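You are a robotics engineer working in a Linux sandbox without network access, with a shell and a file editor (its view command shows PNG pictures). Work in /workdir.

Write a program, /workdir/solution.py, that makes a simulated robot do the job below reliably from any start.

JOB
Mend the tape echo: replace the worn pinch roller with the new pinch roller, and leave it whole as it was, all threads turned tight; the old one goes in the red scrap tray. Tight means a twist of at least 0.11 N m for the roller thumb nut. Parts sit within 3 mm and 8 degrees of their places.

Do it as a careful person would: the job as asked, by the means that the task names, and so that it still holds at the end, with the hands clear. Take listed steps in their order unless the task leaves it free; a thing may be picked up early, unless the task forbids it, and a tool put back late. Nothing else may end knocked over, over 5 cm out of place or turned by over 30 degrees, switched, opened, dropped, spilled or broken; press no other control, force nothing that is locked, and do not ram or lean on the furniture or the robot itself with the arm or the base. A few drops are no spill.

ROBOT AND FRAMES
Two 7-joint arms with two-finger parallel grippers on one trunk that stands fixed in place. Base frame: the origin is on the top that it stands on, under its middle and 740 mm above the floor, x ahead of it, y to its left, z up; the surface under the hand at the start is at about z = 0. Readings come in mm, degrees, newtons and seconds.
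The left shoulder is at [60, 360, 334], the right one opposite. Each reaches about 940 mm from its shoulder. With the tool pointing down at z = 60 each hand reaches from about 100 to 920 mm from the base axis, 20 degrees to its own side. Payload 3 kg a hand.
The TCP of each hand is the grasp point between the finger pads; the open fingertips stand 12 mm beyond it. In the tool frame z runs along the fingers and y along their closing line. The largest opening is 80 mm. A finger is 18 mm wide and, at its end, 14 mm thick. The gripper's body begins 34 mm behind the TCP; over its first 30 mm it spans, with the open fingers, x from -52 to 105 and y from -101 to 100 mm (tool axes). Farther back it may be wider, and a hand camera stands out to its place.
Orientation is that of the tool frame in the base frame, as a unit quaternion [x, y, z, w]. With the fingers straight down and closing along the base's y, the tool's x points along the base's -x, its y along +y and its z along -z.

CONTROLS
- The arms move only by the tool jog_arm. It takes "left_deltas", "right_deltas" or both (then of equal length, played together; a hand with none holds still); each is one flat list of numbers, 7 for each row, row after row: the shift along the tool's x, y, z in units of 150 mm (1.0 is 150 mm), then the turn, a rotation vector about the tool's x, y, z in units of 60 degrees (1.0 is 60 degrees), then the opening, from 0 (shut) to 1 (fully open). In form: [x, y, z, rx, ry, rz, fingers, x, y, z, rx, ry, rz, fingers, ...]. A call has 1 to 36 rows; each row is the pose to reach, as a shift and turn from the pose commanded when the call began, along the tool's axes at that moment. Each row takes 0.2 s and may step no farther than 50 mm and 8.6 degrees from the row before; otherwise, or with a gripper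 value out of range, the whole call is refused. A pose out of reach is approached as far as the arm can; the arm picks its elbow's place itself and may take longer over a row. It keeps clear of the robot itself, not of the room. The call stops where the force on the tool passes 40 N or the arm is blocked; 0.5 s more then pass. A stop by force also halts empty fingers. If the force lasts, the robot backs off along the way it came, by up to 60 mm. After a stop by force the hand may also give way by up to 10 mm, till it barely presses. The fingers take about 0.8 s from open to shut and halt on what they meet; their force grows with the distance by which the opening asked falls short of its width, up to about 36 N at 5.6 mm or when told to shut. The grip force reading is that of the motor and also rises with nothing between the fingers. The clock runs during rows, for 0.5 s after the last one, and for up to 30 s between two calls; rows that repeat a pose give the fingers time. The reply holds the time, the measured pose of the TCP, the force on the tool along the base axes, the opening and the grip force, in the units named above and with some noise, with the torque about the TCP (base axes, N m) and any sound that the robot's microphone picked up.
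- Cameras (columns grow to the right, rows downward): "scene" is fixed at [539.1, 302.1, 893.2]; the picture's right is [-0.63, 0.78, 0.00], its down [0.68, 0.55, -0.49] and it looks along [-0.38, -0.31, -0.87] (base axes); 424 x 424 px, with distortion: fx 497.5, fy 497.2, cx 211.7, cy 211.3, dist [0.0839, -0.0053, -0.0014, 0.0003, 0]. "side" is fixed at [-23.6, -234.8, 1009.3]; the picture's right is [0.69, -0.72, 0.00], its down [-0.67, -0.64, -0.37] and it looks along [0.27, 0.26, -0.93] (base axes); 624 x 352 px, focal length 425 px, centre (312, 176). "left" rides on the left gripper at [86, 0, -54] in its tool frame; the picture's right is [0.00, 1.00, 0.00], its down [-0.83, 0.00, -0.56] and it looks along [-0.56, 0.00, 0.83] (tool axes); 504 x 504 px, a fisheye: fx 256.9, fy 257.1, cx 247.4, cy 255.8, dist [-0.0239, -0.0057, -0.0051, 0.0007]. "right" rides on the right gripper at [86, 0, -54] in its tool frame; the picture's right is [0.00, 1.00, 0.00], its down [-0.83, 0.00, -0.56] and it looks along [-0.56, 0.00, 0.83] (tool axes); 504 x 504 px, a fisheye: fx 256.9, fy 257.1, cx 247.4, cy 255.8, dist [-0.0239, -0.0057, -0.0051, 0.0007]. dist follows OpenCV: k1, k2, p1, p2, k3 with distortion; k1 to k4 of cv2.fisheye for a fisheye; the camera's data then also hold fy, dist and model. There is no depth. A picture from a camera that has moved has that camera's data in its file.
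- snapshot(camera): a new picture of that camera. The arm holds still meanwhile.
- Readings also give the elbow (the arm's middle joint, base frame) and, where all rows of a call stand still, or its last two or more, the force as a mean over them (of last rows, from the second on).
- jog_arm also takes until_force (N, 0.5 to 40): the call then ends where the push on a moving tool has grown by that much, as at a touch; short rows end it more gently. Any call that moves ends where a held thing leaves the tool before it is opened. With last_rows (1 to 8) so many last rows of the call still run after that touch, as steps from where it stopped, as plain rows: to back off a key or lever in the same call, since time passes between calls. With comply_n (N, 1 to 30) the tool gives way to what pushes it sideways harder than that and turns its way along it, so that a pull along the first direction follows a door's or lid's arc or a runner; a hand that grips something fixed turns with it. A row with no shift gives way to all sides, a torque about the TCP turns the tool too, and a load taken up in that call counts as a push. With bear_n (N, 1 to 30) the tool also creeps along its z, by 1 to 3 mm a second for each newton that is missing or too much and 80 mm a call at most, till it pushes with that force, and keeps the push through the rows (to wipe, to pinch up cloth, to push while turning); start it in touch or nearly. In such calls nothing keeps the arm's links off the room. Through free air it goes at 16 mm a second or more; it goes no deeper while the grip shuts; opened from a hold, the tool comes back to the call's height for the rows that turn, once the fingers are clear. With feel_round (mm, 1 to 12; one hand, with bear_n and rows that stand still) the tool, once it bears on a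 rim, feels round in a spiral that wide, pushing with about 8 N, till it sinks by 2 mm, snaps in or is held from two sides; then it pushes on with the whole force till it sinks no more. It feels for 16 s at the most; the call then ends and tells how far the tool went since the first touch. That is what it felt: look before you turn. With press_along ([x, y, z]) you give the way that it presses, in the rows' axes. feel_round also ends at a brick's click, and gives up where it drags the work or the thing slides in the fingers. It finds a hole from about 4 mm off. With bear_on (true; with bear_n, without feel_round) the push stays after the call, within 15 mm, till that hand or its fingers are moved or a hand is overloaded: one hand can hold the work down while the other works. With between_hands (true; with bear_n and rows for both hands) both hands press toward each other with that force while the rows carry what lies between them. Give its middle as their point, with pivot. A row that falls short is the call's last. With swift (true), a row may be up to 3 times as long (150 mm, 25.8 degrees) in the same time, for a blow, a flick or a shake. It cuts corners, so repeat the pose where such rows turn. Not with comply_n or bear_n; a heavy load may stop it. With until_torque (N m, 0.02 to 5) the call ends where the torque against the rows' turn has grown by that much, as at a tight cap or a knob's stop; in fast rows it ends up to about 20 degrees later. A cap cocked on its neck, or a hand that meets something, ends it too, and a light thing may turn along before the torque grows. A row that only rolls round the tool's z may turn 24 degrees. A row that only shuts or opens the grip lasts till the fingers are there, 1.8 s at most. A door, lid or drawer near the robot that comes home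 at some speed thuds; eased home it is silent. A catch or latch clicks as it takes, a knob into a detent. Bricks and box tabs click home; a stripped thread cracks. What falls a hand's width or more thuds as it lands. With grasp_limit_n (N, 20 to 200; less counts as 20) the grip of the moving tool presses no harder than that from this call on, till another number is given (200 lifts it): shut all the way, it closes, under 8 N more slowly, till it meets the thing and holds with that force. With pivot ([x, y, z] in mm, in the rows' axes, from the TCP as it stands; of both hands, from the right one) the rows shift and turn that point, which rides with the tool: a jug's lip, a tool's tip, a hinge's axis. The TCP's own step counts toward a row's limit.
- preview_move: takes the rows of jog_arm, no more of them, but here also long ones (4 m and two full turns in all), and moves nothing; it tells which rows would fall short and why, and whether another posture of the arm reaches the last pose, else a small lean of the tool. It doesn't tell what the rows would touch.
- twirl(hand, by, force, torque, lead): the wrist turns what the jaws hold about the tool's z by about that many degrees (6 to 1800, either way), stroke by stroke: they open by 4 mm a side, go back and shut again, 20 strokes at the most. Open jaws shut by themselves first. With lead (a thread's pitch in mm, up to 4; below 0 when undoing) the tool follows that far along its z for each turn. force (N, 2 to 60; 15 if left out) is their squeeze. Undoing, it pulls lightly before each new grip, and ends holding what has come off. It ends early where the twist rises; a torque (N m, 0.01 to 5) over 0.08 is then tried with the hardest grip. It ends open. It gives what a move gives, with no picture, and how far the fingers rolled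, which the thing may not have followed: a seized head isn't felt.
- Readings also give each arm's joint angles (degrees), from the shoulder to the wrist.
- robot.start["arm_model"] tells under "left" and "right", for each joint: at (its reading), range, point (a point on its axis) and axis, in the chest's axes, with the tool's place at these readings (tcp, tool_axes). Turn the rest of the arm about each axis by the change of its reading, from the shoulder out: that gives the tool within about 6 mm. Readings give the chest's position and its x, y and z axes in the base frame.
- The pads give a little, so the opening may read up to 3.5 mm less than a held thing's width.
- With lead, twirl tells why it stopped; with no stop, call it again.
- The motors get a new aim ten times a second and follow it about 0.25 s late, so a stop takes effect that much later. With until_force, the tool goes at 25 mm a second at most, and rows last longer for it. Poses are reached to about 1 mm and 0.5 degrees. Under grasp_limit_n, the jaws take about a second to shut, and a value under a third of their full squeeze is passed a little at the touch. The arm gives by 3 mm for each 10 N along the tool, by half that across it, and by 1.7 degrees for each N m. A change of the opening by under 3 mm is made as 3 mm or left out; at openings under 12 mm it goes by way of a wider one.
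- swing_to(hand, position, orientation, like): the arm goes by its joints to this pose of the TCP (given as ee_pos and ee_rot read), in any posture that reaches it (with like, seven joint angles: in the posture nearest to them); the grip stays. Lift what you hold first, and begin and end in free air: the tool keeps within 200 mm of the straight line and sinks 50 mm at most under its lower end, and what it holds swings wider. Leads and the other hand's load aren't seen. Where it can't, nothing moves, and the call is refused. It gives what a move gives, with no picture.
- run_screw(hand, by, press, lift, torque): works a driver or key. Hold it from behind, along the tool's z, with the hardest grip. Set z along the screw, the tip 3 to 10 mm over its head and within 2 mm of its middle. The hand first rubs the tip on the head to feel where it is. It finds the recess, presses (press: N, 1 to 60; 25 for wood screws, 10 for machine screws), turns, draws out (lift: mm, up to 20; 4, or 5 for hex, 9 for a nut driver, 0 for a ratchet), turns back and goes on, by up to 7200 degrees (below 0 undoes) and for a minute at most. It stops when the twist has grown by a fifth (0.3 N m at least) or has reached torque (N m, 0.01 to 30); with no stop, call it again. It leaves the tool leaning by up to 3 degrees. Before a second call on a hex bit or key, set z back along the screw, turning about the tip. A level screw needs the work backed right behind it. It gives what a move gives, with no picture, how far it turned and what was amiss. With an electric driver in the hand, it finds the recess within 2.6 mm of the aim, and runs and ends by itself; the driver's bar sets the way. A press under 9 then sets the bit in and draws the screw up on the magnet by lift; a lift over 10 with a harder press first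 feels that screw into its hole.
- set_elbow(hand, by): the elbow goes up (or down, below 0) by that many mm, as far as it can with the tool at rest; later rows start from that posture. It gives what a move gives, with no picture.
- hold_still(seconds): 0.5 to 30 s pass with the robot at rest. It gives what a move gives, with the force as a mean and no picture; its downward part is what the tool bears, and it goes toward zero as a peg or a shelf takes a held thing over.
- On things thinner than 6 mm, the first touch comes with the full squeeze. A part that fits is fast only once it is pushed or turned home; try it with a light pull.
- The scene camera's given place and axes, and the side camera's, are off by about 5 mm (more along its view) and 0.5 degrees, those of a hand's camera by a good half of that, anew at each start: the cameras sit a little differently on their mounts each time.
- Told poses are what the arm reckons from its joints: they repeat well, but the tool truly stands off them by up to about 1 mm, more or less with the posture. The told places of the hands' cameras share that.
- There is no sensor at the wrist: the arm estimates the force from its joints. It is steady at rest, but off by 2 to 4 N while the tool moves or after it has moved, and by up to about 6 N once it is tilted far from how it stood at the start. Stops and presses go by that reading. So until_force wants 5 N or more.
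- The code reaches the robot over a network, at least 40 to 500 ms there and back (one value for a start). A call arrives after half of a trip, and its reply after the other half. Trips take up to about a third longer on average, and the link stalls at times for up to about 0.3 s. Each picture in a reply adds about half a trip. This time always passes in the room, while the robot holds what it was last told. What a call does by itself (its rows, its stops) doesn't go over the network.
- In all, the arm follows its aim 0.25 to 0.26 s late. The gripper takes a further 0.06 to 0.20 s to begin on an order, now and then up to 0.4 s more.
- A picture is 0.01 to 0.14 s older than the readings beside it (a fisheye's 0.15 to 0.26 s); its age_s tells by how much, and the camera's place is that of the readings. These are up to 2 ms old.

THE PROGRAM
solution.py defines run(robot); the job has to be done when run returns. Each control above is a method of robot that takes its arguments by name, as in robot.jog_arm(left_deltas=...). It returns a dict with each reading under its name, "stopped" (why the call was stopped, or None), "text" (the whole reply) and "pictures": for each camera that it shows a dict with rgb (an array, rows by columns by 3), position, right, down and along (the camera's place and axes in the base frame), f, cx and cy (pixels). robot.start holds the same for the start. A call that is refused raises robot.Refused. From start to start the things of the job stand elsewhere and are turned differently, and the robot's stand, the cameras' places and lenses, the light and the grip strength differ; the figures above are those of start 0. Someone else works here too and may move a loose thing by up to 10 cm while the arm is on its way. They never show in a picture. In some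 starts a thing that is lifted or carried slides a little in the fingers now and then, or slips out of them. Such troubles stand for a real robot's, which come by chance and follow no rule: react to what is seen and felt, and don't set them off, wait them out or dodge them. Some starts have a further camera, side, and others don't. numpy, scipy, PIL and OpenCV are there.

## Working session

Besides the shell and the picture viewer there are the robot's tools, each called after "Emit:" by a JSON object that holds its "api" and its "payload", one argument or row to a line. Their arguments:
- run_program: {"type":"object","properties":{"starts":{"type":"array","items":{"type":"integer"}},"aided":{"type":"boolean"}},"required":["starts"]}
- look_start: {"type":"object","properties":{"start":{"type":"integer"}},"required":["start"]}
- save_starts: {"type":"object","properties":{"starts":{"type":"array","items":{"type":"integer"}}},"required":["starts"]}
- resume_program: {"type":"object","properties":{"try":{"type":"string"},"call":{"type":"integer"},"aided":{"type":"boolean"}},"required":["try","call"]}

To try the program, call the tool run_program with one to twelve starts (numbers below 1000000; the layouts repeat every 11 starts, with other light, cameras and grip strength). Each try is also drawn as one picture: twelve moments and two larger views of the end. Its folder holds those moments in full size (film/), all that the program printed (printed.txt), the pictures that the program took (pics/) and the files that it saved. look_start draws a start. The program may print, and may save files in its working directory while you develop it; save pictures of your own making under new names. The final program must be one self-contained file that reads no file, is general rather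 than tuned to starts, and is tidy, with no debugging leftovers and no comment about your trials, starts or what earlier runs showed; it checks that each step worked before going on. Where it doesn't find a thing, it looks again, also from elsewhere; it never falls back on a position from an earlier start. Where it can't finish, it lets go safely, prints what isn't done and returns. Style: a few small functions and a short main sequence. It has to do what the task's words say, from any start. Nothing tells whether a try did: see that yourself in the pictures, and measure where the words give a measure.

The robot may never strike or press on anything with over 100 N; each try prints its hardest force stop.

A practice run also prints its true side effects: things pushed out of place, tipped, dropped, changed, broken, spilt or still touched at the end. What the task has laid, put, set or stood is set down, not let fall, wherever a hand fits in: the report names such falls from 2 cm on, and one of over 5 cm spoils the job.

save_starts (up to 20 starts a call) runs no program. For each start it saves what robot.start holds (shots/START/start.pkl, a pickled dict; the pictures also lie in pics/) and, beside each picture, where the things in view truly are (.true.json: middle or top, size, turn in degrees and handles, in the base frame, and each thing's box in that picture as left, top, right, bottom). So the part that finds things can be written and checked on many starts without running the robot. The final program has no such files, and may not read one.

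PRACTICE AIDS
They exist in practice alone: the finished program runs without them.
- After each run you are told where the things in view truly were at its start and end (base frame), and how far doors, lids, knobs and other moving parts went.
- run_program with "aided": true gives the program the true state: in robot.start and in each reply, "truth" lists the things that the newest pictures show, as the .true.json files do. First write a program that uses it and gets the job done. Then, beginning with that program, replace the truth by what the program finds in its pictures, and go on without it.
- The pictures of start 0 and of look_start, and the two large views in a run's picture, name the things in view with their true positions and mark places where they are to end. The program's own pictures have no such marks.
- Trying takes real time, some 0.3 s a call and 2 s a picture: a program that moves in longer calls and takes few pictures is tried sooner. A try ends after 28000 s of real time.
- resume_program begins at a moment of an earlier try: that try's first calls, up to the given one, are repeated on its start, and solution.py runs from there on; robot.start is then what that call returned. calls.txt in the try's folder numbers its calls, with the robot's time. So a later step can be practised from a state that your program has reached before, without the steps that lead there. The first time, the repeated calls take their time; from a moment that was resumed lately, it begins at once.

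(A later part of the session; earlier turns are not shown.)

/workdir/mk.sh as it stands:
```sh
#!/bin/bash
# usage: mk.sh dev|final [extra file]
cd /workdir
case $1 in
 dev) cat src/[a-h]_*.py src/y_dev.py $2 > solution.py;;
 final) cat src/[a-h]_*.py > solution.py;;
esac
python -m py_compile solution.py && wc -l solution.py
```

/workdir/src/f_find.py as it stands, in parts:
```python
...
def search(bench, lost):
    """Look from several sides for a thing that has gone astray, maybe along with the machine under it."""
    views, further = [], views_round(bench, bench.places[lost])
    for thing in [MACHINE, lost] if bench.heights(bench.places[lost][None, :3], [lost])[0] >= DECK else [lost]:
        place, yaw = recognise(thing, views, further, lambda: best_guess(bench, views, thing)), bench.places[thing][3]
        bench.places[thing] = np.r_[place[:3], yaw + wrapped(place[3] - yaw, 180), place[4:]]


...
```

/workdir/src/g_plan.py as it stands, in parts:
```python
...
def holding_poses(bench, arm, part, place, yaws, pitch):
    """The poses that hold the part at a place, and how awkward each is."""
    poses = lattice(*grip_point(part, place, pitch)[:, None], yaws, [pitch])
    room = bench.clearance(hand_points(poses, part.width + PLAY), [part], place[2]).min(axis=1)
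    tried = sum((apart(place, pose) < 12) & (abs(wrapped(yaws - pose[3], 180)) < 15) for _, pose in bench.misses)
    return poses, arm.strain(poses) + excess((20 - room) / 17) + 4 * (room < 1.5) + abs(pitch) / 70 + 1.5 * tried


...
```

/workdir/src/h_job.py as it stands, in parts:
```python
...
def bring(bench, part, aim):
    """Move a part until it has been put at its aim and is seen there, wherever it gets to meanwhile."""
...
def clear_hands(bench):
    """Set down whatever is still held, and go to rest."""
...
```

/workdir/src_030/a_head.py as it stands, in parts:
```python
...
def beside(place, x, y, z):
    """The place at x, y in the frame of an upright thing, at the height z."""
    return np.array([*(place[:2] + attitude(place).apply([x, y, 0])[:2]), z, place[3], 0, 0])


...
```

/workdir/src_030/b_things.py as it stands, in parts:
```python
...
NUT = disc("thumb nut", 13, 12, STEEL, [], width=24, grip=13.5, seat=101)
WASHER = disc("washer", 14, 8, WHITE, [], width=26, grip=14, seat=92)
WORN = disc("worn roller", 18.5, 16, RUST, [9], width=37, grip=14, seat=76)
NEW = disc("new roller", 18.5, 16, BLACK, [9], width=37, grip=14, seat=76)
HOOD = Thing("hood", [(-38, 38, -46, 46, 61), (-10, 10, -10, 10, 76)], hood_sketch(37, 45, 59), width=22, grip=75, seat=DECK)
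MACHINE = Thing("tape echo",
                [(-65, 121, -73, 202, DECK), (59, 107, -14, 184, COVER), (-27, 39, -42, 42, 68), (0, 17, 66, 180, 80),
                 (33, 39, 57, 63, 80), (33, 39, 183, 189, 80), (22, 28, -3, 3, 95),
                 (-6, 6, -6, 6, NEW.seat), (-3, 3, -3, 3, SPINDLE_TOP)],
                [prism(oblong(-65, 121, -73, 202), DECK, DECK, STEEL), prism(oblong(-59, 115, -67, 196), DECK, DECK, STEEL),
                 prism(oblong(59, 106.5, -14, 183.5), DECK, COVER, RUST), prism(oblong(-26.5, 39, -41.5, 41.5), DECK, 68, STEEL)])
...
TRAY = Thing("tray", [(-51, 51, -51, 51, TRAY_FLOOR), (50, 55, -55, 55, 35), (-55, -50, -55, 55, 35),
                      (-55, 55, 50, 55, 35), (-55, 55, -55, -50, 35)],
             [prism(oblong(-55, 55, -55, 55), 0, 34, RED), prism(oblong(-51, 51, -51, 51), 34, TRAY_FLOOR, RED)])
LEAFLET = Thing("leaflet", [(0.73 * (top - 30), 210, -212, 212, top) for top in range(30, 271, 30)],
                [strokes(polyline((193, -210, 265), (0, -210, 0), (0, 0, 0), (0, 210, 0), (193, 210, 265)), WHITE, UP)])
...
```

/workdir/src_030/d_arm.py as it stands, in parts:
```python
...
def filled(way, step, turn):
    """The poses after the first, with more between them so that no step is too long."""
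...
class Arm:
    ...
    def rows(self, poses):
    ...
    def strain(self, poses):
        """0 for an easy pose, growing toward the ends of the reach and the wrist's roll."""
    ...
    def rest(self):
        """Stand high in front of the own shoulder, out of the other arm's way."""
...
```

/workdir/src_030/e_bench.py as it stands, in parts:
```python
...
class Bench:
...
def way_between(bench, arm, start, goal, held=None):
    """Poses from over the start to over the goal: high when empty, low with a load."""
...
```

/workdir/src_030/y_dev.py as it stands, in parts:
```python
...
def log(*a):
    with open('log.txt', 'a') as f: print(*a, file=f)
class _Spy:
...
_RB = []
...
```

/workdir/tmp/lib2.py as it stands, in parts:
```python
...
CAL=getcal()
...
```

```bash
cd /workdir; python - <<'E'
import pickle,sys,numpy as np
sys.path[:0]=['/workdir','/workdir/tmp']
from lib2 import CAL
l,r=[CAL[('030_start134',s)][0].round(2).tolist() for s in('left','right')]
open('tmp/res134.py','w').write(f'''
def run(robot):
    robot = _Spy(robot); _RB.append(robot)
    bench = Bench(robot)
    P={{MACHINE:[255,38.4,0,6,0,0],HOOD:[279.7,-114.9,0,6.2,0,0],TRAY:[245.3,383.1,0,-1,0,0],NEW:[254.9,37.8,76,6,0,0],WASHER:[255.9,38.8,92,6,0,0],WORN:[245.8,383.9,4,0,0,0],NUT:[255.6,37.9,101,6,0,0],LEAFLET:[417.1,74.5,0,0.7,0,0]}}
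    bench.places={{k:np.array(v,float) for k,v in P.items()}}
    bench.arms[0].camera_shift, bench.arms[1].camera_shift = np.array({l}), np.array({r})
    bench.arms[1].opening = 38; bench.arms[0].resting = True
    try:
        search(bench, NUT)
        bring(bench, NUT, "seat"); bring(bench, HOOD, "seat")
    except Trouble as why: print(why)
    clear_hands(bench)
''')
E
./mk.sh dev tmp/res134.py
```

```text
1004 solution.py
```

Emit:
{"api": "resume_program", "payload": {
  "try": "030_start134",
  "call": 172,
  "aided": true
}}

```text
start 134: the program ran to its end; ended at 892 s after 102 calls; force stops 0; side effects: none; picture: runs/031_start134/film.png
truly, at the start (base frame, mm): tape echo middle [271.0, 105.0, 55.0], turned -84.0 degrees; new pinch roller middle [116.0, 8.0, 8.0], turned -71.0 degrees; green roller hood middle [262.0, 39.0, 101.0], turned -84.0 degrees; red scrap tray inside top [246.0, 380.0, 4.0], turned -91.0 degrees; tape echo leaflet middle [513.0, 77.0, 133.0], turned -89.0 degrees; pen pot middle [510.0, 520.0, 49.0], turned -71.0 degrees; insulating tape middle [330.0, 600.0, 10.0], turned -76.0 degrees
truly, at the end (base frame, mm): tape echo middle [271.0, 105.0, 55.0], turned -84.0 degrees; new pinch roller middle [256.0, 38.0, 84.0], turned -88.0 degrees; green roller hood middle [262.0, 39.0, 101.0], turned -84.0 degrees; worn pinch roller middle [246.0, 384.0, 12.0], turned -67.0 degrees; red scrap tray inside top [246.0, 380.0, 4.0], turned -91.0 degrees
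```

```bash
cd /workdir; grep "SEARCH\|LEG\|M thumb nut [0-9]* views 1 \|twirl\|slide_on\|snap_on" runs/031_start134/log.txt | sed 's/q \[[^]]*\]//' | cut -c1-250; grep "T thumb" runs/031_start134/log.txt | tail -2
```

```text
   SEARCH thumb nut [255.6  37.9 101.    6.    0.    0. ]
      M thumb nut 3 views 1 score 0.78 [256.6  37.8 106.1  -1.4   0.    0. ] err [ 0.6 -0.2 -0.9  0. ] tilt 0 0.1s
   LEG thumb nut seat right cost 0.06 [256.6  37.8 119.6   8.    0. ] [336.2  60.9  85.5   8.    0. ] [336.2  60.9  72.    5.9   0.    0. ] 0.1s
21 t582 deliver>unscrew twirl r {'by': -1800, 'lead': -1.0, 'force': 30} [256.   38.4 126.5] y-60.4 p-0.4 op 23.4 g 29.1 F [-0.3, -0.4, 0.7]  {'fingers rolled': -472.0} it has come off its thread and is still held
   LEG thumb nut seat right cost 0.03 [336.6  61.6  85.5   8.    0. ] [255.2  37.4 114.5   8.    0. ] [255.2  37.4 101.    5.9   0.    0. ] 0.1s
44 t618 put>slide_on>set_down>lower jog_a r {'right_deltas': 22, 'until_force': 6} [254.5  38.4 120.8] y7.9 p-0.1 op 23.4 g 37.3 F [0.7, 2.0, -1.2]   stopped in row 12 (right hand): the force on the tool changed by as much as was asked; the commanded
45 t620 put>slide_on>set_down>lower jog_a r {'right_deltas': 11, 'until_force': 6} [254.7  38.8 120.9] y7.9 p-0.1 op 23.4 g 37.2 F [0.7, 0.7, 1.5]   stopped in row 3 (right hand): the force on the tool changed by as much as was asked; the commanded p
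46 t681 deliver>put>screw_tight>tighten twirl r {'by': 1800, 'lead': 1.0, 'force': 20, 'torque': 0.16} [255.7  38.5 117.8] y-32.6 p-0.5 op 37.8 g 0.0 F [0.4, 0.6, 1.4]  {'fingers rolled': 940.0} 
49 t745 deliver>put>screw_tight>tighten twirl r {'by': 1800, 'lead': 1.0, 'force': 20, 'torque': 0.16} [255.8  38.3 114.9] y-32.6 p0.1 op 37.8 g 0.1 F [-0.9, 0.4, 2.3]  {'fingers rolled': 900.0} 
52 t784 deliver>put>screw_tight>tighten twirl r {'by': 1800, 'lead': 1.0, 'force': 20, 'torque': 0.16} [256.1  38.8 116.6] y36.7 p-0.2 op 37.8 g 0.1 F [-0.9, -1.3, -0.2]  {'fingers rolled': 326.0} the twist at the wrist rose to the torque asked for
55 t798 deliver>put>screw_tight>tighten twirl r {'by': 40, 'lead': 1.0, 'force': 20, 'torque': 0.16} [256.1  38.8 117.3] y32.8 p-0.2 op 37.8 g 0.0 F [0.1, -1.1, 0.6]  {'fingers rolled': 1.0} the twist at the wrist rose to the torque asked for
   LEG hood seat left cost 0.55 [ 279.7 -114.9   75.     8.     0. ] [260.8  39.4 137.    7.7   0. ] [260.8  39.4  62.    5.9   0.    0. ] 5.2s
   SEARCH tape echo [254.8  38.8   0.    5.9   0.    0. ]
90 t866 put>snap_on>set_down>lower jog_a l {'left_deltas': 22, 'until_force': 6} [261.8  38.2 169.9] y7.7 p0.0 op 21.1 g 37.1 F [0.7, 0.8, -2.0]   
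91 t872 put>snap_on>set_down>lower jog_a l {'left_deltas': 22, 'until_force': 6} [261.9  38.7 138.2] y7.7 p0.0 op 21.1 g 37.1 F [0.7, 2.0, 0.5]   stopped in row 22 (left hand): the force on the tool changed by as much as was asked; the commanded pose
92 t873 put>snap_on>set_down>lower jog_a l {'left_deltas': 8, 'until_force': 6} [261.9  38.7 138.1] y7.7 p0.0 op 21.1 g 36.9 F [0.5, 2.1, 1.7]   stopped in row 2 (left hand): the force on the tool changed by as much as was asked; the commanded pose n
93 t875 deliver>put>snap_on>press jog_a l {'left_deltas': 8, 'bear_n': 15, 'comply_n': 3} [262.3  38.1 137.7] y7.8 p-0.2 op 21.1 g 36.5 F [-0.9, 4.7, 16.7]   
94 t878 deliver>put>snap_on>press jog_a l {'left_deltas': 10, 'bear_n': 2, 'comply_n': 3} [261.   39.2 138.1] y7.6 p0.3 op 21.1 g 36.7 F [0.2, 0.8, 1.0]   
95 t880 deliver>put>snap_on>press jog_a l {'left_deltas': 8, 'bear_n': 30, 'comply_n': 3} [261.7  39.2 135.2] y7.7 p0.7 op 21.1 g 37.4 F [0.1, 4.0, 28.9]  {'heard': 'snap'} 
96 t883 deliver>put>snap_on>press jog_a l {'left_deltas': 10, 'bear_n': 2, 'comply_n': 3} [261.8  39.2 135.1] y7.7 p0.6 op 21.1 g 37.2 F [-0.3, 1.0, 2.7]   
      T thumb nut [256.0, 38.0, 107.0] yaw -53.0 tilt 0 [101.0, 113.0]
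      T thumb nut [256.0, 38.0, 107.0] yaw -57.0 tilt 0 [101.0, 113.0]
```

```bash
cd /workdir; ./mk.sh final; cp solution.py tmp/final_032.py; rm -rf src_032; cp -r src src_032; awk 'length>130' solution.py | wc -l; grep -n "log(\|truth\|open(" solution.py
```

```text
913 solution.py
2
179:        levels = np.log(rgb * white_gripper.mean() / white_gripper + 4)
```

Emit:
{"api": "run_program", "payload": {
  "starts": [141,142,143,144,145,146,147,148,149,150,151,152]
}}

```text
start 141: the program ran to its end; ended at 555 s after 174 calls; force stops 0; side effects: none; picture: runs/032_start141/film.png
truly, at the start (base frame, mm): tape echo middle [284.0, -148.0, 55.0], turned -82.0 degrees; new pinch roller middle [121.0, -70.0, 8.0], turned 126.0 degrees; green roller hood middle [277.0, -215.0, 101.0], turned -82.0 degrees; red scrap tray inside top [93.0, 150.0, 4.0], turned -92.0 degrees; tape echo leaflet middle [542.0, -30.0, 133.0], turned -87.0 degrees; enamel mug middle [350.0, -550.0, 40.0], turned -102.0 degrees; duct tape middle [520.0, -480.0, 24.0], turned -105.0 degrees
truly, at the end (base frame, mm): tape echo middle [284.0, -148.0, 55.0], turned -82.0 degrees; new pinch roller middle [134.0, -99.0, 19.0], turned 180.0 degrees; white roller washer middle [341.0, -126.0, 76.0], turned -82.0 degrees; roller thumb nut middle [350.0, -188.0, 78.0], turned -82.0 degrees; green roller hood middle [325.0, -370.0, 38.0], turned -81.0 degrees; worn pinch roller middle [92.0, 151.0, 12.0], turned -102.0 degrees; red scrap tray inside top [93.0, 151.0, 4.0], turned -92.0 degrees
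Stopped: no hand can move the new roller. Not done: new roller on, washer on, thumb nut on and tight, hood on.

start 142: the program ran to its end; ended at 453 s after 179 calls; force stops 0; side effects: none; picture: runs/032_start142/film.png
truly, at the start (base frame, mm): tape echo middle [285.0, -98.0, 55.0], turned -68.0 degrees; new pinch roller middle [224.0, -381.0, 8.0], turned 20.0 degrees; green roller hood middle [294.0, -165.0, 101.0], turned -68.0 degrees; red scrap tray inside top [199.0, 195.0, 4.0], turned -103.0 degrees; duct tape middle [520.0, -530.0, 24.0], turned -105.0 degrees; enamel mug middle [350.0, -600.0, 40.0], turned -102.0 degrees; tape echo leaflet middle [563.0, -184.0, 133.0], turned -88.0 degrees
truly, at the end (base frame, mm): tape echo middle [285.0, -98.0, 55.0], turned -68.0 degrees; new pinch roller middle [168.0, -435.0, 8.0], turned 24.0 degrees; white roller washer middle [333.0, -67.0, 76.0], turned -61.0 degrees; roller thumb nut middle [355.0, -123.0, 78.0], turned -78.0 degrees; green roller hood middle [356.0, -309.0, 38.0], turned -68.0 degrees; worn pinch roller middle [199.0, 196.0, 12.0], turned -67.0 degrees; red scrap tray inside top [199.0, 195.0, 4.0], turned -103.0 degrees
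Stopped: no hand can move the new roller. Not done: new roller on, washer on, thumb nut on and tight, hood on.

start 143: the program ran to its end; ended at 768 s after 219 calls; force stops 0; side effects: none; picture: runs/032_start143/film.png
truly, at the start (base frame, mm): tape echo middle [210.0, -76.0, 55.0], turned -102.0 degrees; new pinch roller middle [260.0, -285.0, 8.0], turned 143.0 degrees; green roller hood middle [181.0, -136.0, 101.0], turned -102.0 degrees; red scrap tray inside top [310.0, 207.0, 4.0], turned -76.0 degrees; tape echo leaflet middle [529.0, 24.0, 133.0], turned -91.0 degrees; enamel mug middle [350.0, -550.0, 40.0], turned -102.0 degrees; duct tape middle [520.0, -480.0, 24.0], turned -105.0 degrees
truly, at the end (base frame, mm): tape echo middle [210.0, -76.0, 55.0], turned -102.0 degrees; new pinch roller middle [174.0, -135.0, 84.0], turned 163.0 degrees; green roller hood middle [180.0, -136.0, 101.0], turned -102.0 degrees; worn pinch roller middle [311.0, 209.0, 12.0], turned -102.0 degrees; red scrap tray inside top [311.0, 207.0, 4.0], turned -76.0 degrees

start 144: the program ran to its end; ended at 739 s after 225 calls; force stops 0; side effects: none; picture: runs/032_start144/film.png
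truly, at the start (base frame, mm): tape echo middle [246.0, 23.0, 55.0], turned -74.0 degrees; new pinch roller middle [204.0, -281.0, 8.0], turned 53.0 degrees; green roller hood middle [248.0, -44.0, 101.0], turned -74.0 degrees; red scrap tray inside top [274.0, 339.0, 4.0], turned -102.0 degrees; tape echo leaflet middle [560.0, 70.0, 133.0], turned -89.0 degrees; duct tape middle [520.0, -380.0, 24.0], turned -105.0 degrees; pen pot middle [510.0, 470.0, 49.0], turned -71.0 degrees
truly, at the end (base frame, mm): tape echo middle [246.0, 23.0, 55.0], turned -74.0 degrees; new pinch roller middle [242.0, -45.0, 84.0], turned 56.0 degrees; green roller hood middle [248.0, -44.0, 101.0], turned -74.0 degrees; worn pinch roller middle [279.0, 340.0, 12.0], turned -75.0 degrees; red scrap tray inside top [274.0, 340.0, 4.0], turned -101.0 degrees

start 145: the program ran to its end; ended at 696 s after 197 calls; force stops 0; side effects: none; picture: runs/032_start145/film.png
truly, at the start (base frame, mm): tape echo middle [271.0, 105.0, 55.0], turned -84.0 degrees; new pinch roller middle [116.0, 8.0, 8.0], turned -71.0 degrees; green roller hood middle [262.0, 39.0, 101.0], turned -84.0 degrees; red scrap tray inside top [246.0, 380.0, 4.0], turned -91.0 degrees; tape echo leaflet middle [513.0, 77.0, 133.0], turned -89.0 degrees; pen pot middle [510.0, 520.0, 49.0], turned -71.0 degrees; red scrap tray middle [246.0, 380.0, 18.0], turned -91.0 degrees; insulating tape middle [330.0, 600.0, 10.0], turned -76.0 degrees
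truly, at the end (base frame, mm): tape echo middle [271.0, 105.0, 55.0], turned -84.0 degrees; new pinch roller middle [256.0, 38.0, 84.0], turned -87.0 degrees; green roller hood middle [262.0, 39.0, 101.0], turned -84.0 degrees; worn pinch roller middle [245.0, 384.0, 12.0], turned -68.0 degrees; red scrap tray inside top [246.0, 380.0, 4.0], turned -91.0 degrees

start 146: the program ran to its end; ended at 737 s after 236 calls; force stops 0; side effects: none; picture: runs/032_start146/film.png
truly, at the start (base frame, mm): tape echo middle [288.0, -97.0, 55.0], turned -119.0 degrees; new pinch roller middle [431.0, -325.0, 8.0], turned -70.0 degrees; green roller hood middle [243.0, -147.0, 101.0], turned -119.0 degrees; red scrap tray inside top [278.0, 183.0, 4.0], turned -74.0 degrees; tape echo leaflet middle [599.0, -102.0, 133.0], turned -96.0 degrees; duct tape middle [570.0, -530.0, 24.0], turned -105.0 degrees; enamel mug middle [400.0, -600.0, 40.0], turned -102.0 degrees; pen pot middle [560.0, 320.0, 49.0], turned -71.0 degrees; red scrap tray middle [278.0, 183.0, 18.0], turned -74.0 degrees
truly, at the end (base frame, mm): tape echo middle [288.0, -97.0, 55.0], turned -119.0 degrees; new pinch roller middle [237.0, -143.0, 84.0], turned -70.0 degrees; green roller hood middle [243.0, -147.0, 101.0], turned -119.0 degrees; worn pinch roller middle [283.0, 186.0, 12.0], turned -119.0 degrees; red scrap tray inside top [278.0, 184.0, 4.0], turned -74.0 degrees

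start 147: the program ran to its end; ended at 751 s after 233 calls; force stops 0; side effects: none; picture: runs/032_start147/film.png
truly, at the start (base frame, mm): tape echo middle [270.0, 69.0, 55.0], turned -75.0 degrees; new pinch roller middle [172.0, -266.0, 8.0], turned -114.0 degrees; green roller hood middle [272.0, 2.0, 101.0], turned -75.0 degrees; red scrap tray inside top [254.0, 391.0, 4.0], turned -103.0 degrees; tape echo leaflet middle [590.0, 159.0, 133.0], turned -85.0 degrees; duct tape middle [570.0, -330.0, 24.0], turned -105.0 degrees; red scrap tray middle [254.0, 391.0, 18.0], turned -103.0 degrees; pen pot middle [560.0, 520.0, 49.0], turned -71.0 degrees; enamel mug middle [400.0, -400.0, 40.0], turned -102.0 degrees
truly, at the end (base frame, mm): tape echo middle [270.0, 69.0, 55.0], turned -75.0 degrees; new pinch roller middle [266.0, 0.0, 84.0], turned -115.0 degrees; green roller hood middle [272.0, 2.0, 101.0], turned -74.0 degrees; worn pinch roller middle [256.0, 392.0, 12.0], turned -74.0 degrees; red scrap tray inside top [255.0, 391.0, 4.0], turned -103.0 degrees

start 148: the program ran to its end; ended at 848 s after 247 calls; force stops 0; side effects: none; picture: runs/032_start148/film.png
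truly, at the start (base frame, mm): tape echo middle [223.0, -35.0, 55.0], turned -92.0 degrees; new pinch roller middle [294.0, -244.0, 8.0], turned -51.0 degrees; green roller hood middle [204.0, -100.0, 101.0], turned -92.0 degrees; red scrap tray inside top [247.0, 264.0, 4.0], turned -108.0 degrees; duct tape middle [570.0, -430.0, 24.0], turned -105.0 degrees; enamel mug middle [400.0, -500.0, 40.0], turned -102.0 degrees; tape echo leaflet middle [483.0, -48.0, 133.0], turned -94.0 degrees; pen pot middle [560.0, 420.0, 49.0], turned -71.0 degrees
truly, at the end (base frame, mm): tape echo middle [222.0, -36.0, 55.0], turned -92.0 degrees; new pinch roller middle [198.0, -100.0, 84.0], turned -30.0 degrees; green roller hood middle [204.0, -100.0, 101.0], turned -92.0 degrees; worn pinch roller middle [249.0, 265.0, 12.0], turned -122.0 degrees; red scrap tray inside top [247.0, 264.0, 4.0], turned -108.0 degrees

start 149: the program ran to its end; ended at 729 s after 218 calls; force stops 1, the hardest at 41 N; side effects: none; picture: runs/032_start149/film.png
truly, at the start (base frame, mm): tape echo middle [214.0, 14.0, 55.0], turned -100.0 degrees; new pinch roller middle [250.0, -244.0, 8.0], turned -177.0 degrees; green roller hood middle [187.0, -48.0, 101.0], turned -100.0 degrees; red scrap tray inside top [211.0, 255.0, 4.0], turned -102.0 degrees; tape echo leaflet middle [509.0, -64.0, 133.0], turned -104.0 degrees; pen pot middle [560.0, 420.0, 49.0], turned -71.0 degrees; duct tape middle [570.0, -430.0, 24.0], turned -105.0 degrees
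truly, at the end (base frame, mm): tape echo middle [214.0, 14.0, 55.0], turned -100.0 degrees; green roller hood middle [187.0, -48.0, 101.0], turned -100.0 degrees; worn pinch roller middle [211.0, 257.0, 12.0], turned -100.0 degrees; red scrap tray inside top [211.0, 256.0, 4.0], turned -102.0 degrees

start 150: the program ran to its end; ended at 843 s after 240 calls; force stops 0; side effects: none; picture: runs/032_start150/film.png
truly, at the start (base frame, mm): tape echo middle [294.0, -243.0, 55.0], turned -85.0 degrees; new pinch roller middle [206.0, -556.0, 8.0], turned 21.0 degrees; green roller hood middle [283.0, -310.0, 101.0], turned -85.0 degrees; red scrap tray inside top [187.0, -2.0, 4.0], turned -63.0 degrees; tape echo leaflet middle [596.0, -281.0, 133.0], turned -90.0 degrees; enamel mug middle [400.0, -700.0, 40.0], turned -102.0 degrees; pen pot middle [560.0, 220.0, 49.0], turned -71.0 degrees
truly, at the end (base frame, mm): tape echo middle [294.0, -244.0, 55.0], turned -85.0 degrees; green roller hood middle [283.0, -310.0, 101.0], turned -86.0 degrees; worn pinch roller middle [187.0, -3.0, 12.0], turned -85.0 degrees; red scrap tray inside top [187.0, -2.0, 4.0], turned -63.0 degrees

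start 151: the program ran to its end; ended at 689 s after 199 calls; force stops 0; side effects: none; picture: runs/032_start151/film.png
truly, at the start (base frame, mm): tape echo middle [265.0, 26.0, 55.0], turned -107.0 degrees; new pinch roller middle [381.0, -255.0, 8.0], turned -75.0 degrees; green roller hood middle [231.0, -31.0, 101.0], turned -107.0 degrees; red scrap tray inside top [246.0, 323.0, 4.0], turned -127.0 degrees; tape echo leaflet middle [561.0, 6.0, 133.0], turned -98.0 degrees; duct tape middle [570.0, -380.0, 24.0], turned -105.0 degrees; pen pot middle [560.0, 470.0, 49.0], turned -71.0 degrees
truly, at the end (base frame, mm): tape echo middle [265.0, 26.0, 55.0], turned -107.0 degrees; new pinch roller middle [225.0, -29.0, 84.0], turned -75.0 degrees; green roller hood middle [230.0, -31.0, 101.0], turned -107.0 degrees; worn pinch roller middle [245.0, 323.0, 12.0], turned -102.0 degrees; red scrap tray inside top [247.0, 323.0, 4.0], turned -127.0 degrees

start 152: the program ran to its end; ended at 902 s after 220 calls; force stops 0; side effects: none; picture: runs/032_start152/film.png
truly, at the start (base frame, mm): tape echo middle [284.0, -148.0, 55.0], turned -82.0 degrees; new pinch roller middle [121.0, -70.0, 8.0], turned 126.0 degrees; green roller hood middle [277.0, -215.0, 101.0], turned -82.0 degrees; red scrap tray inside top [93.0, 150.0, 4.0], turned -92.0 degrees; tape echo leaflet middle [542.0, -30.0, 133.0], turned -87.0 degrees; enamel mug middle [350.0, -550.0, 40.0], turned -102.0 degrees; duct tape middle [520.0, -480.0, 24.0], turned -105.0 degrees
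truly, at the end (base frame, mm): tape echo middle [284.0, -148.0, 55.0], turned -82.0 degrees; new pinch roller middle [271.0, -216.0, 84.0], turned 125.0 degrees; green roller hood middle [277.0, -215.0, 101.0], turned -81.0 degrees; worn pinch roller middle [94.0, 152.0, 12.0], turned -75.0 degrees; red scrap tray inside top [93.0, 150.0, 4.0], turned -92.0 degrees
```

View /workdir/runs/032_start141/film.png

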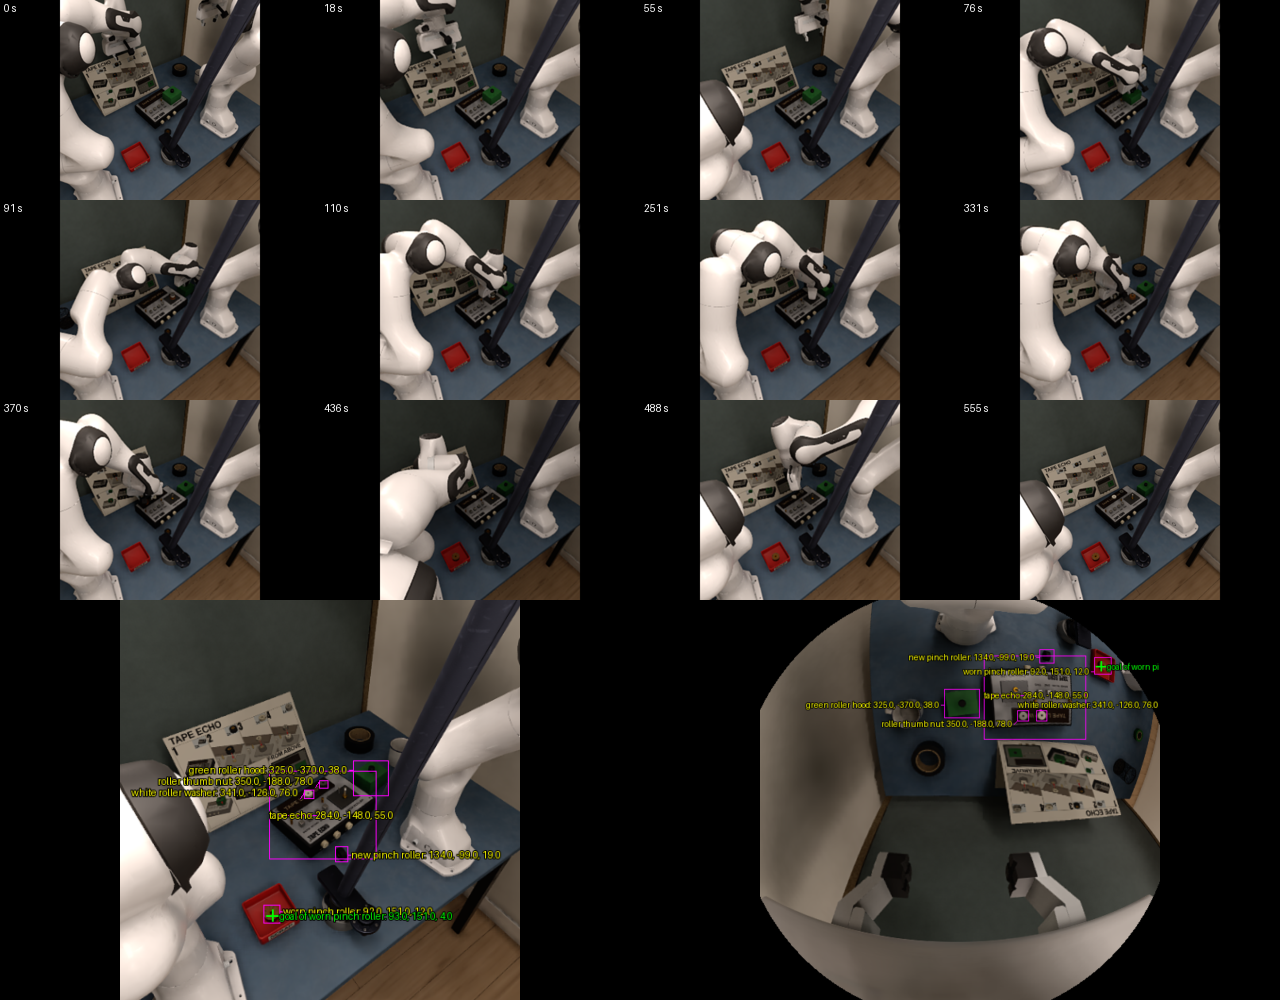

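View /workdir/runs/032_start142/film.png

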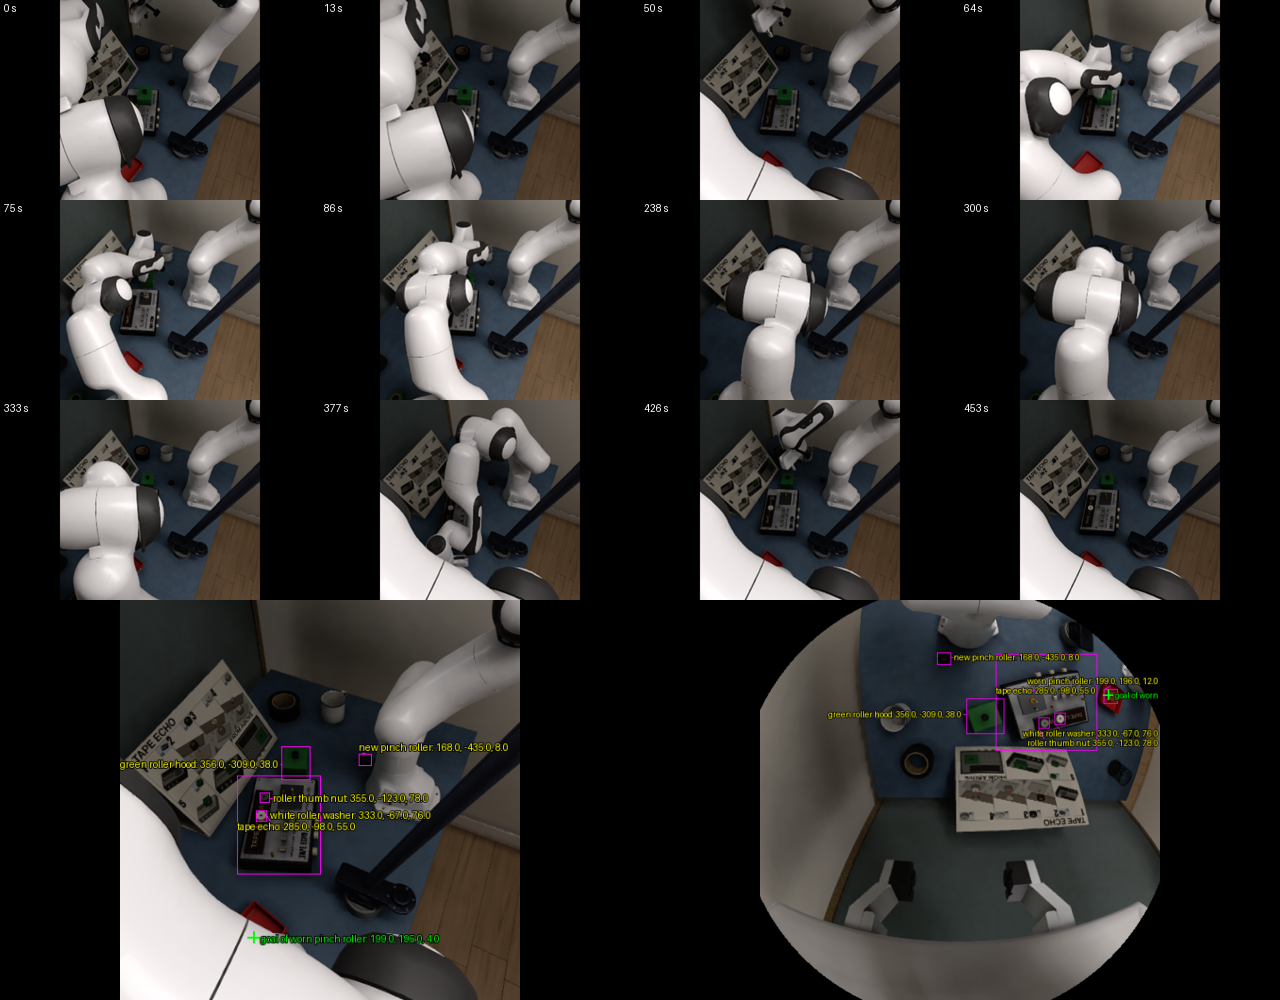

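```bash
cd /workdir; cat tmp/seq.py; tail -75 runs/032_start141/calls.txt | tr '\n' ';'; echo; echo; tail -80 runs/032_start142/calls.txt | tr '\n' ';'; ls runs/032_start141/pics | tail -30 | tr '\n' ' '; ls runs/032_start142/pics | tail -30 | tr '\n' ' '
```

```text
import json,glob,sys,numpy as np
from scipy.spatial.transform import Rotation
np.set_printoptions(precision=0,suppress=True)
run=sys.argv[1]; lo,hi=int(sys.argv[2]),int(sys.argv[3])
calls=[l.split() for l in open(f'runs/{run}/calls.txt') if l[0].isdigit()]
snaps=[i for i,c in enumerate(calls) if c[3]=='snapshot']
fs=[f for f in sorted(glob.glob(f'runs/{run}/pics/*.json'),key=lambda f:int(f.split('/')[-1].split('_')[0])) if not f.split('/')[-1].startswith('000')]
prev=-1
for k,(i,f) in enumerate(zip(snaps,fs)):
    d=json.load(open(f)); seq=''.join({'jog_arm':'j','preview_move':'p','twirl':'T','set_elbow':'e','swing_to':'S','snapshot':'*'}[c[3]] for c in calls[prev+1:i+1]); prev=i
    cam=np.array([[0,1,0],[-.83,0,-.56],[-.56,0,.83]]); R=Rotation.from_matrix(np.array([d['right'],d['down'],d['along']]).T@cam); M=R.as_matrix()
    if lo<=i+1<=hi: print('call',calls[i][0],'t',calls[i][1],f.split('/')[-1][:-5],'tcp',d['position']-R.apply([86,0,-54]),'y%.0f p%.0f'%(np.degrees(np.arctan2(-M[0,1],M[1,1])),-np.degrees(np.arcsin(M[2,0]))),seq)
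100 387.8 s jog_arm;101 391.1 s jog_arm;102 391.6 s snapshot;103 393.0 s jog_arm;104 396.5 s jog_arm;105 398.6 s jog_arm;106 399.7 s jog_arm;107 405.0 s jog_arm;108 406.1 s jog_arm;109 406.6 s snapshot;110 408.1 s jog_arm;111 409.4 s jog_arm;112 413.9 s jog_arm;113 415.4 s jog_arm;114 416.9 s jog_arm;115 418.7 s jog_arm;116 420.0 s set_elbow;117 420.4 s snapshot;118 425.1 s jog_arm;119 428.2 s swing_to;120 428.6 s preview_move;121 430.5 s jog_arm;122 435.9 s jog_arm;123 440.6 s jog_arm;124 446.0 s jog_arm;125 450.7 s jog_arm;126 451.1 s snapshot;127 452.7 s jog_arm;128 456.2 s jog_arm;129 458.1 s jog_arm;130 459.4 s jog_arm;131 460.9 s jog_arm;132 462.3 s jog_arm;133 464.0 s jog_arm;134 465.3 s set_elbow;135 465.8 s preview_move;136 467.2 s jog_arm;137 470.5 s jog_arm;138 470.9 s snapshot;139 471.6 s preview_move;140 472.1 s preview_move;141 472.6 s preview_move;142 473.7 s jog_arm;143 476.0 s jog_arm;144 476.5 s snapshot;145 478.9 s jog_arm;146 481.2 s swing_to;147 481.6 s preview_move;148 482.7 s jog_arm;149 488.1 s jog_arm;150 490.8 s jog_arm;151 491.3 s snapshot;152 504.1 s preview_move;153 505.2 s jog_arm;154 508.0 s jog_arm;155 513.3 s jog_arm;156 517.1 s jog_arm;157 518.7 s jog_arm;158 520.0 s jog_arm;159 522.0 s jog_arm;160 523.3 s set_elbow;161 523.8 s preview_move;162 525.5 s jog_arm;163 527.7 s jog_arm;164 528.2 s snapshot;165 528.9 s preview_move;166 530.0 s jog_arm;167 532.5 s jog_arm;168 533.0 s snapshot;169 533.6 s preview_move;170 534.8 s jog_arm;171 536.9 s jog_arm;172 537.3 s snapshot;173 551.8 s jog_arm;174 554.9 s swing_to;

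100 360.9 s jog_arm;101 361.0 s snapshot;102 361.9 s jog_arm;103 364.9 s jog_arm;104 366.6 s jog_arm;105 367.3 s jog_arm;106 370.7 s jog_arm;107 370.8 s snapshot;108 371.8 s jog_arm;109 372.5 s jog_arm;110 376.6 s jog_arm;111 377.9 s jog_arm;112 379.1 s jog_arm;113 380.5 s jog_arm;114 381.4 s set_elbow;115 381.4 s snapshot;116 385.6 s jog_arm;117 388.6 s swing_to;118 388.7 s preview_move;119 388.8 s preview_move;120 388.9 s preview_move;121 388.9 s preview_move;122 389.0 s preview_move;123 389.1 s preview_move;124 389.2 s preview_move;125 389.3 s preview_move;126 389.4 s preview_move;127 389.4 s preview_move;128 389.5 s preview_move;129 389.6 s preview_move;130 389.7 s preview_move;131 389.8 s preview_move;132 389.8 s preview_move;133 389.9 s preview_move;134 390.0 s preview_move;135 390.1 s preview_move;136 390.2 s preview_move;137 391.0 s jog_arm;138 395.9 s jog_arm;139 400.9 s jog_arm;140 402.5 s jog_arm;141 407.4 s jog_arm;142 411.6 s jog_arm;143 411.7 s snapshot;144 411.9 s preview_move;145 412.0 s preview_move;146 412.1 s preview_move;147 412.2 s preview_move;148 415.5 s jog_arm;149 419.8 s swing_to;150 419.9 s preview_move;151 421.4 s jog_arm;152 426.4 s jog_arm;153 426.4 s snapshot;154 426.6 s preview_move;155 427.4 s jog_arm;156 429.3 s jog_arm;157 429.4 s snapshot;158 429.5 s preview_move;159 430.3 s jog_arm;160 432.1 s jog_arm;161 432.2 s snapshot;162 448.2 s preview_move;163 448.3 s preview_move;164 448.4 s preview_move;165 448.5 s preview_move;166 448.6 s preview_move;167 448.6 s preview_move;168 450.4 s jog_arm;169 452.2 s swing_to;170 452.3 s preview_move;171 452.4 s preview_move;172 452.5 s preview_move;173 452.5 s preview_move;174 452.6 s preview_move;175 452.7 s preview_move;176 452.8 s preview_move;177 452.9 s preview_move;178 453.0 s preview_move;179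 453.1 s preview_move;074_left.json 074_left.png 080_left.json 080_left.png 094_left.json 094_left.png 099_left.json 099_left.png 113_left.json 113_left.png 123_right.json 123_right.png 130_right.json 130_right.png 139_right.json 139_right.png 149_left.json 149_left.png 162_left.json 162_left.png 168_left.json 168_left.png 176_right.json 176_right.png 190_right.json 190_right.png 194_right.json 194_right.png 198_right.json 198_right.png 029_left.json 029_left.png 046_left.json 046_left.png 052_left.json 052_left.png 071_left.json 071_left.png 077_left.json 077_left.png 091_left.json 091_left.png 096_left.json 096_left.png 110_left.json 110_left.png 119_right.json 119_right.png 125_right.json 125_right.png 134_right.json 134_right.png 163_left.json 163_left.png 174_right.json 174_right.png 178_right.json 178_right.png 182_right.json 182_right.png 
```

```bash
cd /workdir; python tmp/seq.py 032_start141 110 180; python tmp/seq.py 032_start142 110 180; cat tmp/costs.py; cat tmp/fake.py; cat tmp/lib3.py; cat tmp/probe_base.py | head -60
```

```text
call 117 t 420.4 139_right tcp [ 93. 149.  48.] y132 p0 jjjjjje*
call 126 t 451.1 149_left tcp [120. -72.  45.] y0 p0 jSpjjjjj*
call 138 t 470.9 162_left tcp [ 231. -144.  201.] y-79 p-20 jjjjjjjepjj*
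call 144 t 476.5 168_left tcp [139. -41. 200.] y-79 p-20 pppjj*
call 151 t 491.3 176_right tcp [103. -19. 200.] y71 p-20 jSpjjj*
call 164 t 528.2 190_right tcp [ 83. -22. 200.] y74 p-20 pjjjjjjjepjj*
call 168 t 533.0 194_right tcp [218. -62. 200.] y74 p-20 pjj*
call 172 t 537.3 198_right tcp [175.  44. 200.] y74 p-20 pjj*
call 115 t 381.4 134_right tcp [199. 196.  48.] y120 p0 jjjjjje*
call 143 t 411.7 163_left tcp [ 231. -381.   48.] y172 p15 jSpppppppppppppppppppjjjjjj*
call 153 t 426.4 174_right tcp [ 292. -318.  200.] y-7 p-20 ppppjSpjj*
call 157 t 429.4 178_right tcp [ 274. -457.  200.] y-7 p-20 pjj*
call 161 t 432.2 182_right tcp [ 372. -398.  199.] y-7 p-20 pjj*
import glob,re,sys
for f in sorted(glob.glob('runs/02[0-2]_*/log.txt')):
    L=open(f).read().split('\n')
    idx=[i for i,l in enumerate(L) if l.startswith('   LEG')]+[len(L)]
    out=[]
    for a,b in zip(idx,idx[1:]):
        c=float(re.search(r'cost ([\d.]+)',L[a]).group(1))
        if c>3.0:
            seg='\n'.join(L[a:b])
            got='put>' in seg or 'DROP' in seg
            st=re.findall(r'passed its limit at (\d+)',seg)
            out.append('%s:%.1f%s%s'%(L[a].split()[1],c,'+' if got else '-',('!'+','.join(st)) if st else ''))
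    print(f.split('/')[1],' '.join(out))
import sys,json,glob,pickle,time,os
os.chdir('/workdir/tmp'); sys.path[:0]=['/workdir']
import viz
exec(open('/workdir/solution.py').read())
I=pickle.load(open('index.pkl','rb')); CAL=pickle.load(open('cal_c.pkl','rb'))
log=lambda *a:None
class Rb: Refused=Exception
ims=[]
for n in range(34,45):
    rs=[r for r in I if r['run']=='012_start%d'%n and r['note'] is None]
    rb=Rb(); rb.start=pickle.load(open(f'/workdir/shots/{n%11}/start.pkl','rb'))
    it=iter(rs)
    def look(s):
        r=next(it); return View(viz.rec(r['f'])['pic'],Rotation.from_quat(r['last']['ee_rot']).apply(CAL[r['run'],r['side']][0]))
    Arm.look=look; Arm.calibrate=lambda s:None
    Arm.follow=lambda s,way,**k:(setattr(s,'pose',way[-1]),setattr(s,'resting',False),True)[2] if len(way) else True
    Arm.can_follow=lambda s,way:True
    Arm.rest=lambda s:(setattr(s,'pose',np.array([340,1.08*s.shoulder[1],620,0,0.])),setattr(s,'resting',True))
    b=Bench(rb); t=time.time(); survey(b)
    print(n%11,'machine',b.places[MACHINE],'%.1f'%(time.time()-t),len(b.fixtures))
    g=lattice(range(-100,760,4),range(-820,820,4),[0]).reshape(215,-1,3); H=b.heights(g,None,limit=1000)
    im=cv2.applyColorMap(np.uint8(np.clip(H*1.5,0,255)),cv2.COLORMAP_TURBO)
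    for part,aim in ((HOOD,'aside'),(NUT,'aside'),(WASHER,'aside'),(WORN,'tray'),(NEW,'seat'),(WASHER,'seat'),(NUT,'seat'),(HOOD,'seat')):
        for k in range(3):
            t=time.time(); leg=next_leg(b,part,aim); t=time.time()-t
            w=np.array(way_between(b,leg.arm,leg.take,leg.give,part))
            if part in (HOOD,WORN,NEW) and not (part is HOOD and aim=='seat'): print('    ',part.name,leg.arm.side,'%.2f'%leg.cost,leg.take,leg.give,'%.1fs'%t,np.round(w[::2,2]-part.grip).astype(int))
            else: print('    ',part.name,leg.arm.side,'%.2f'%leg.cost,end=';' if part is not HOOD else '\n')
            b.places[part]=settled(part,b.places[part],leg); leg.arm.follow([leg.give])
            if aim=='aside' and part is HOOD: cv2.circle(im,(int(leg.goal[1]+820)//4,int(leg.goal[0]+100)//4),12,(255,255,255))
            if arrived(b,part,aim): break
    ims.append(im)
cv2.imwrite('a.png',viz.grid(ims,3))
# pictures of a try of the final build (png + json)
import sys,os,json,glob,time
for _f in ('a_head','b_things','c_sight','e_bench','f_find'): exec(open(f'/workdir/src/{_f}.py').read())
np.set_printoptions(precision=2,suppress=True,linewidth=220)
def load(f):
    d=json.load(open(f[:-3]+'json')); d={k:np.array(v) if isinstance(v,list) else v for k,v in d.items()}
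    d['rgb']=cv2.imread(f)[...,::-1].copy(); d['side']=f.split('_')[-1][:-4]; return d
def hand(d):
    cam=np.array([[0,1,0],[-.83,0,-.56],[-.56,0,.83]]); R=Rotation.from_matrix(np.array([d['right'],d['down'],d['along']]).T@cam)
    return R,d['position']-R.apply([86,0,-54])
class Run:
    def __init__(s,name):
        s.f={int(os.path.basename(f).split('_')[0]):f for f in sorted(glob.glob(f'/workdir/runs/{name}/pics/*.png')) if not os.path.basename(f).startswith('000')}
        s.cal={}
        for n in sorted(s.f)[:2]:
            d=load(s.f[n]); R,tcp=hand(d); tcp=np.r_[tcp,0,0,0]
            _,seen=match([View(d,np.zeros(3))],PADS,tcp+lattice(*[np.arange(-9,10,1.5)]*3,[0],[0],[0]),[1.5,1.5,1.5,0,0,0])
            s.cal[d['side']]=R.inv().apply((tcp-seen)[:3])
    def view(s,n):
        d=load(s.f[n]); v=View(d,hand(d)[0].apply(s.cal[d['side']])); v.rgb=d['rgb']; v.tcp=hand(d)[1]; return v
def mkbench(places):
    b=Bench.__new__(Bench); b.places={k:np.array(v,float) for k,v in places.items()}; b.misses=[]
    b.fixtures=[(TRUNK,np.zeros(6))]+[(ARM_BASE,np.r_[60,s*360,0,0,0,0.]) for s in(1,-1)]
    return b

def run(robot):
    bench = Bench(robot)
    out = []
    for xy in [(172, -266), (150, -230), (200, -330), (120, -180), (190, -420), (150,-60)]:
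      for arm in bench.arms:
        arm.opening = 51
        if xy == (190, -420) and arm.side == 'left': continue
        for pitch in (-45, -30, -15, 0, 15):
            line = ''
            yaws = np.arange(-240, 61, 15) if arm.side == 'left' else np.arange(-90, 211, 15)
            for yaw in yaws:
                take = np.array([*xy, 16, yaw, pitch])
                way = [np.array([340, xy[1], 300, yaw, pitch]), np.array([320, xy[1], 60, yaw, pitch]), raised(take, 50), take]
                poses = filled([arm.pose, *way], 60, 20)
                t = robot.preview_move(**arm.rows(poses))['text']
                out.append((xy, arm.side, pitch, yaw, len(poses), t))
                line += '.' if 'short' not in t else 'B' if "robot's body" in t else 'O' if 'other arm' in t else 'x'
            print(xy, arm.side, '%4d' % pitch, line)
    _pk.dump(out, open('probe.pkl', 'wb'))
```

```bash
cd /workdir; cat > tmp/res142.py <<'E'

def run(robot):
    robot = _Spy(robot); _RB.append(robot)
    bench = Bench(robot)
    P={MACHINE:[289,-166.6,0,22,0,0],HOOD:[356,-309,0,22,0,0],TRAY:[199,195,0,-13,0,0],NEW:[168,-435,0,0,0,0],WASHER:[333,-67,72,0,0,0],WORN:[199,196,4,0,0,0],NUT:[355,-123,72,0,0,0]}
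    P[LEAFLET]=beside(np.array([563,-184,0,2,0,0.]),-96,0,0)
    bench.places={k:np.array(v,float) for k,v in P.items()}
    for arm in bench.arms: arm.rest()
    out=[]
    for arm in bench.arms:
        arm.opening=51
        for pitch in (-52,-45,-30,-15,0,15,30,45):
            yaws=np.arange(-240,241,15.)
            poses,costs=holding_poses(bench,arm,NEW,bench.places[NEW],yaws,pitch)
            for pose,c in zip(poses,costs):
                if c>14: continue
                way=[*way_between(bench,arm,arm.pose,pose),pose]
                ps=filled([arm.pose,*way],30,10); ps=ps[::-(len(ps)//36+1)][::-1]
                t=robot._r.preview_move(**arm.rows(ps))['text']
                log('PROBE',arm.side,pose,'cost %.1f strain %.1f'%(c,arm.strain(pose[None])[0]),len(ps),'ok' if 'short' not in t else t.replace('\n',' | ')[:420])
E
./mk.sh dev tmp/res142.py
```

```text
1011 solution.py
```

Emit:
{"api": "resume_program", "payload": {
  "try": "032_start142",
  "call": 169,
  "aided": true
}}

```text
start 142: the program ran to its end; ended at 483 s after 322 calls; force stops 0; side effects: none; picture: runs/033_start142/film.png
truly, at the start (base frame, mm): tape echo middle [285.0, -98.0, 55.0], turned -68.0 degrees; new pinch roller middle [224.0, -381.0, 8.0], turned 20.0 degrees; green roller hood middle [294.0, -165.0, 101.0], turned -68.0 degrees; red scrap tray inside top [199.0, 195.0, 4.0], turned -103.0 degrees; duct tape middle [520.0, -530.0, 24.0], turned -105.0 degrees; enamel mug middle [350.0, -600.0, 40.0], turned -102.0 degrees; tape echo leaflet middle [563.0, -184.0, 133.0], turned -88.0 degrees
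truly, at the end (base frame, mm): tape echo middle [285.0, -98.0, 55.0], turned -68.0 degrees; new pinch roller middle [168.0, -435.0, 8.0], turned 24.0 degrees; white roller washer middle [333.0, -67.0, 76.0], turned -61.0 degrees; roller thumb nut middle [355.0, -123.0, 78.0], turned -78.0 degrees; green roller hood middle [356.0, -309.0, 38.0], turned -68.0 degrees; worn pinch roller middle [199.0, 196.0, 12.0], turned -67.0 degrees; red scrap tray inside top [199.0, 195.0, 4.0], turned -103.0 degrees
```

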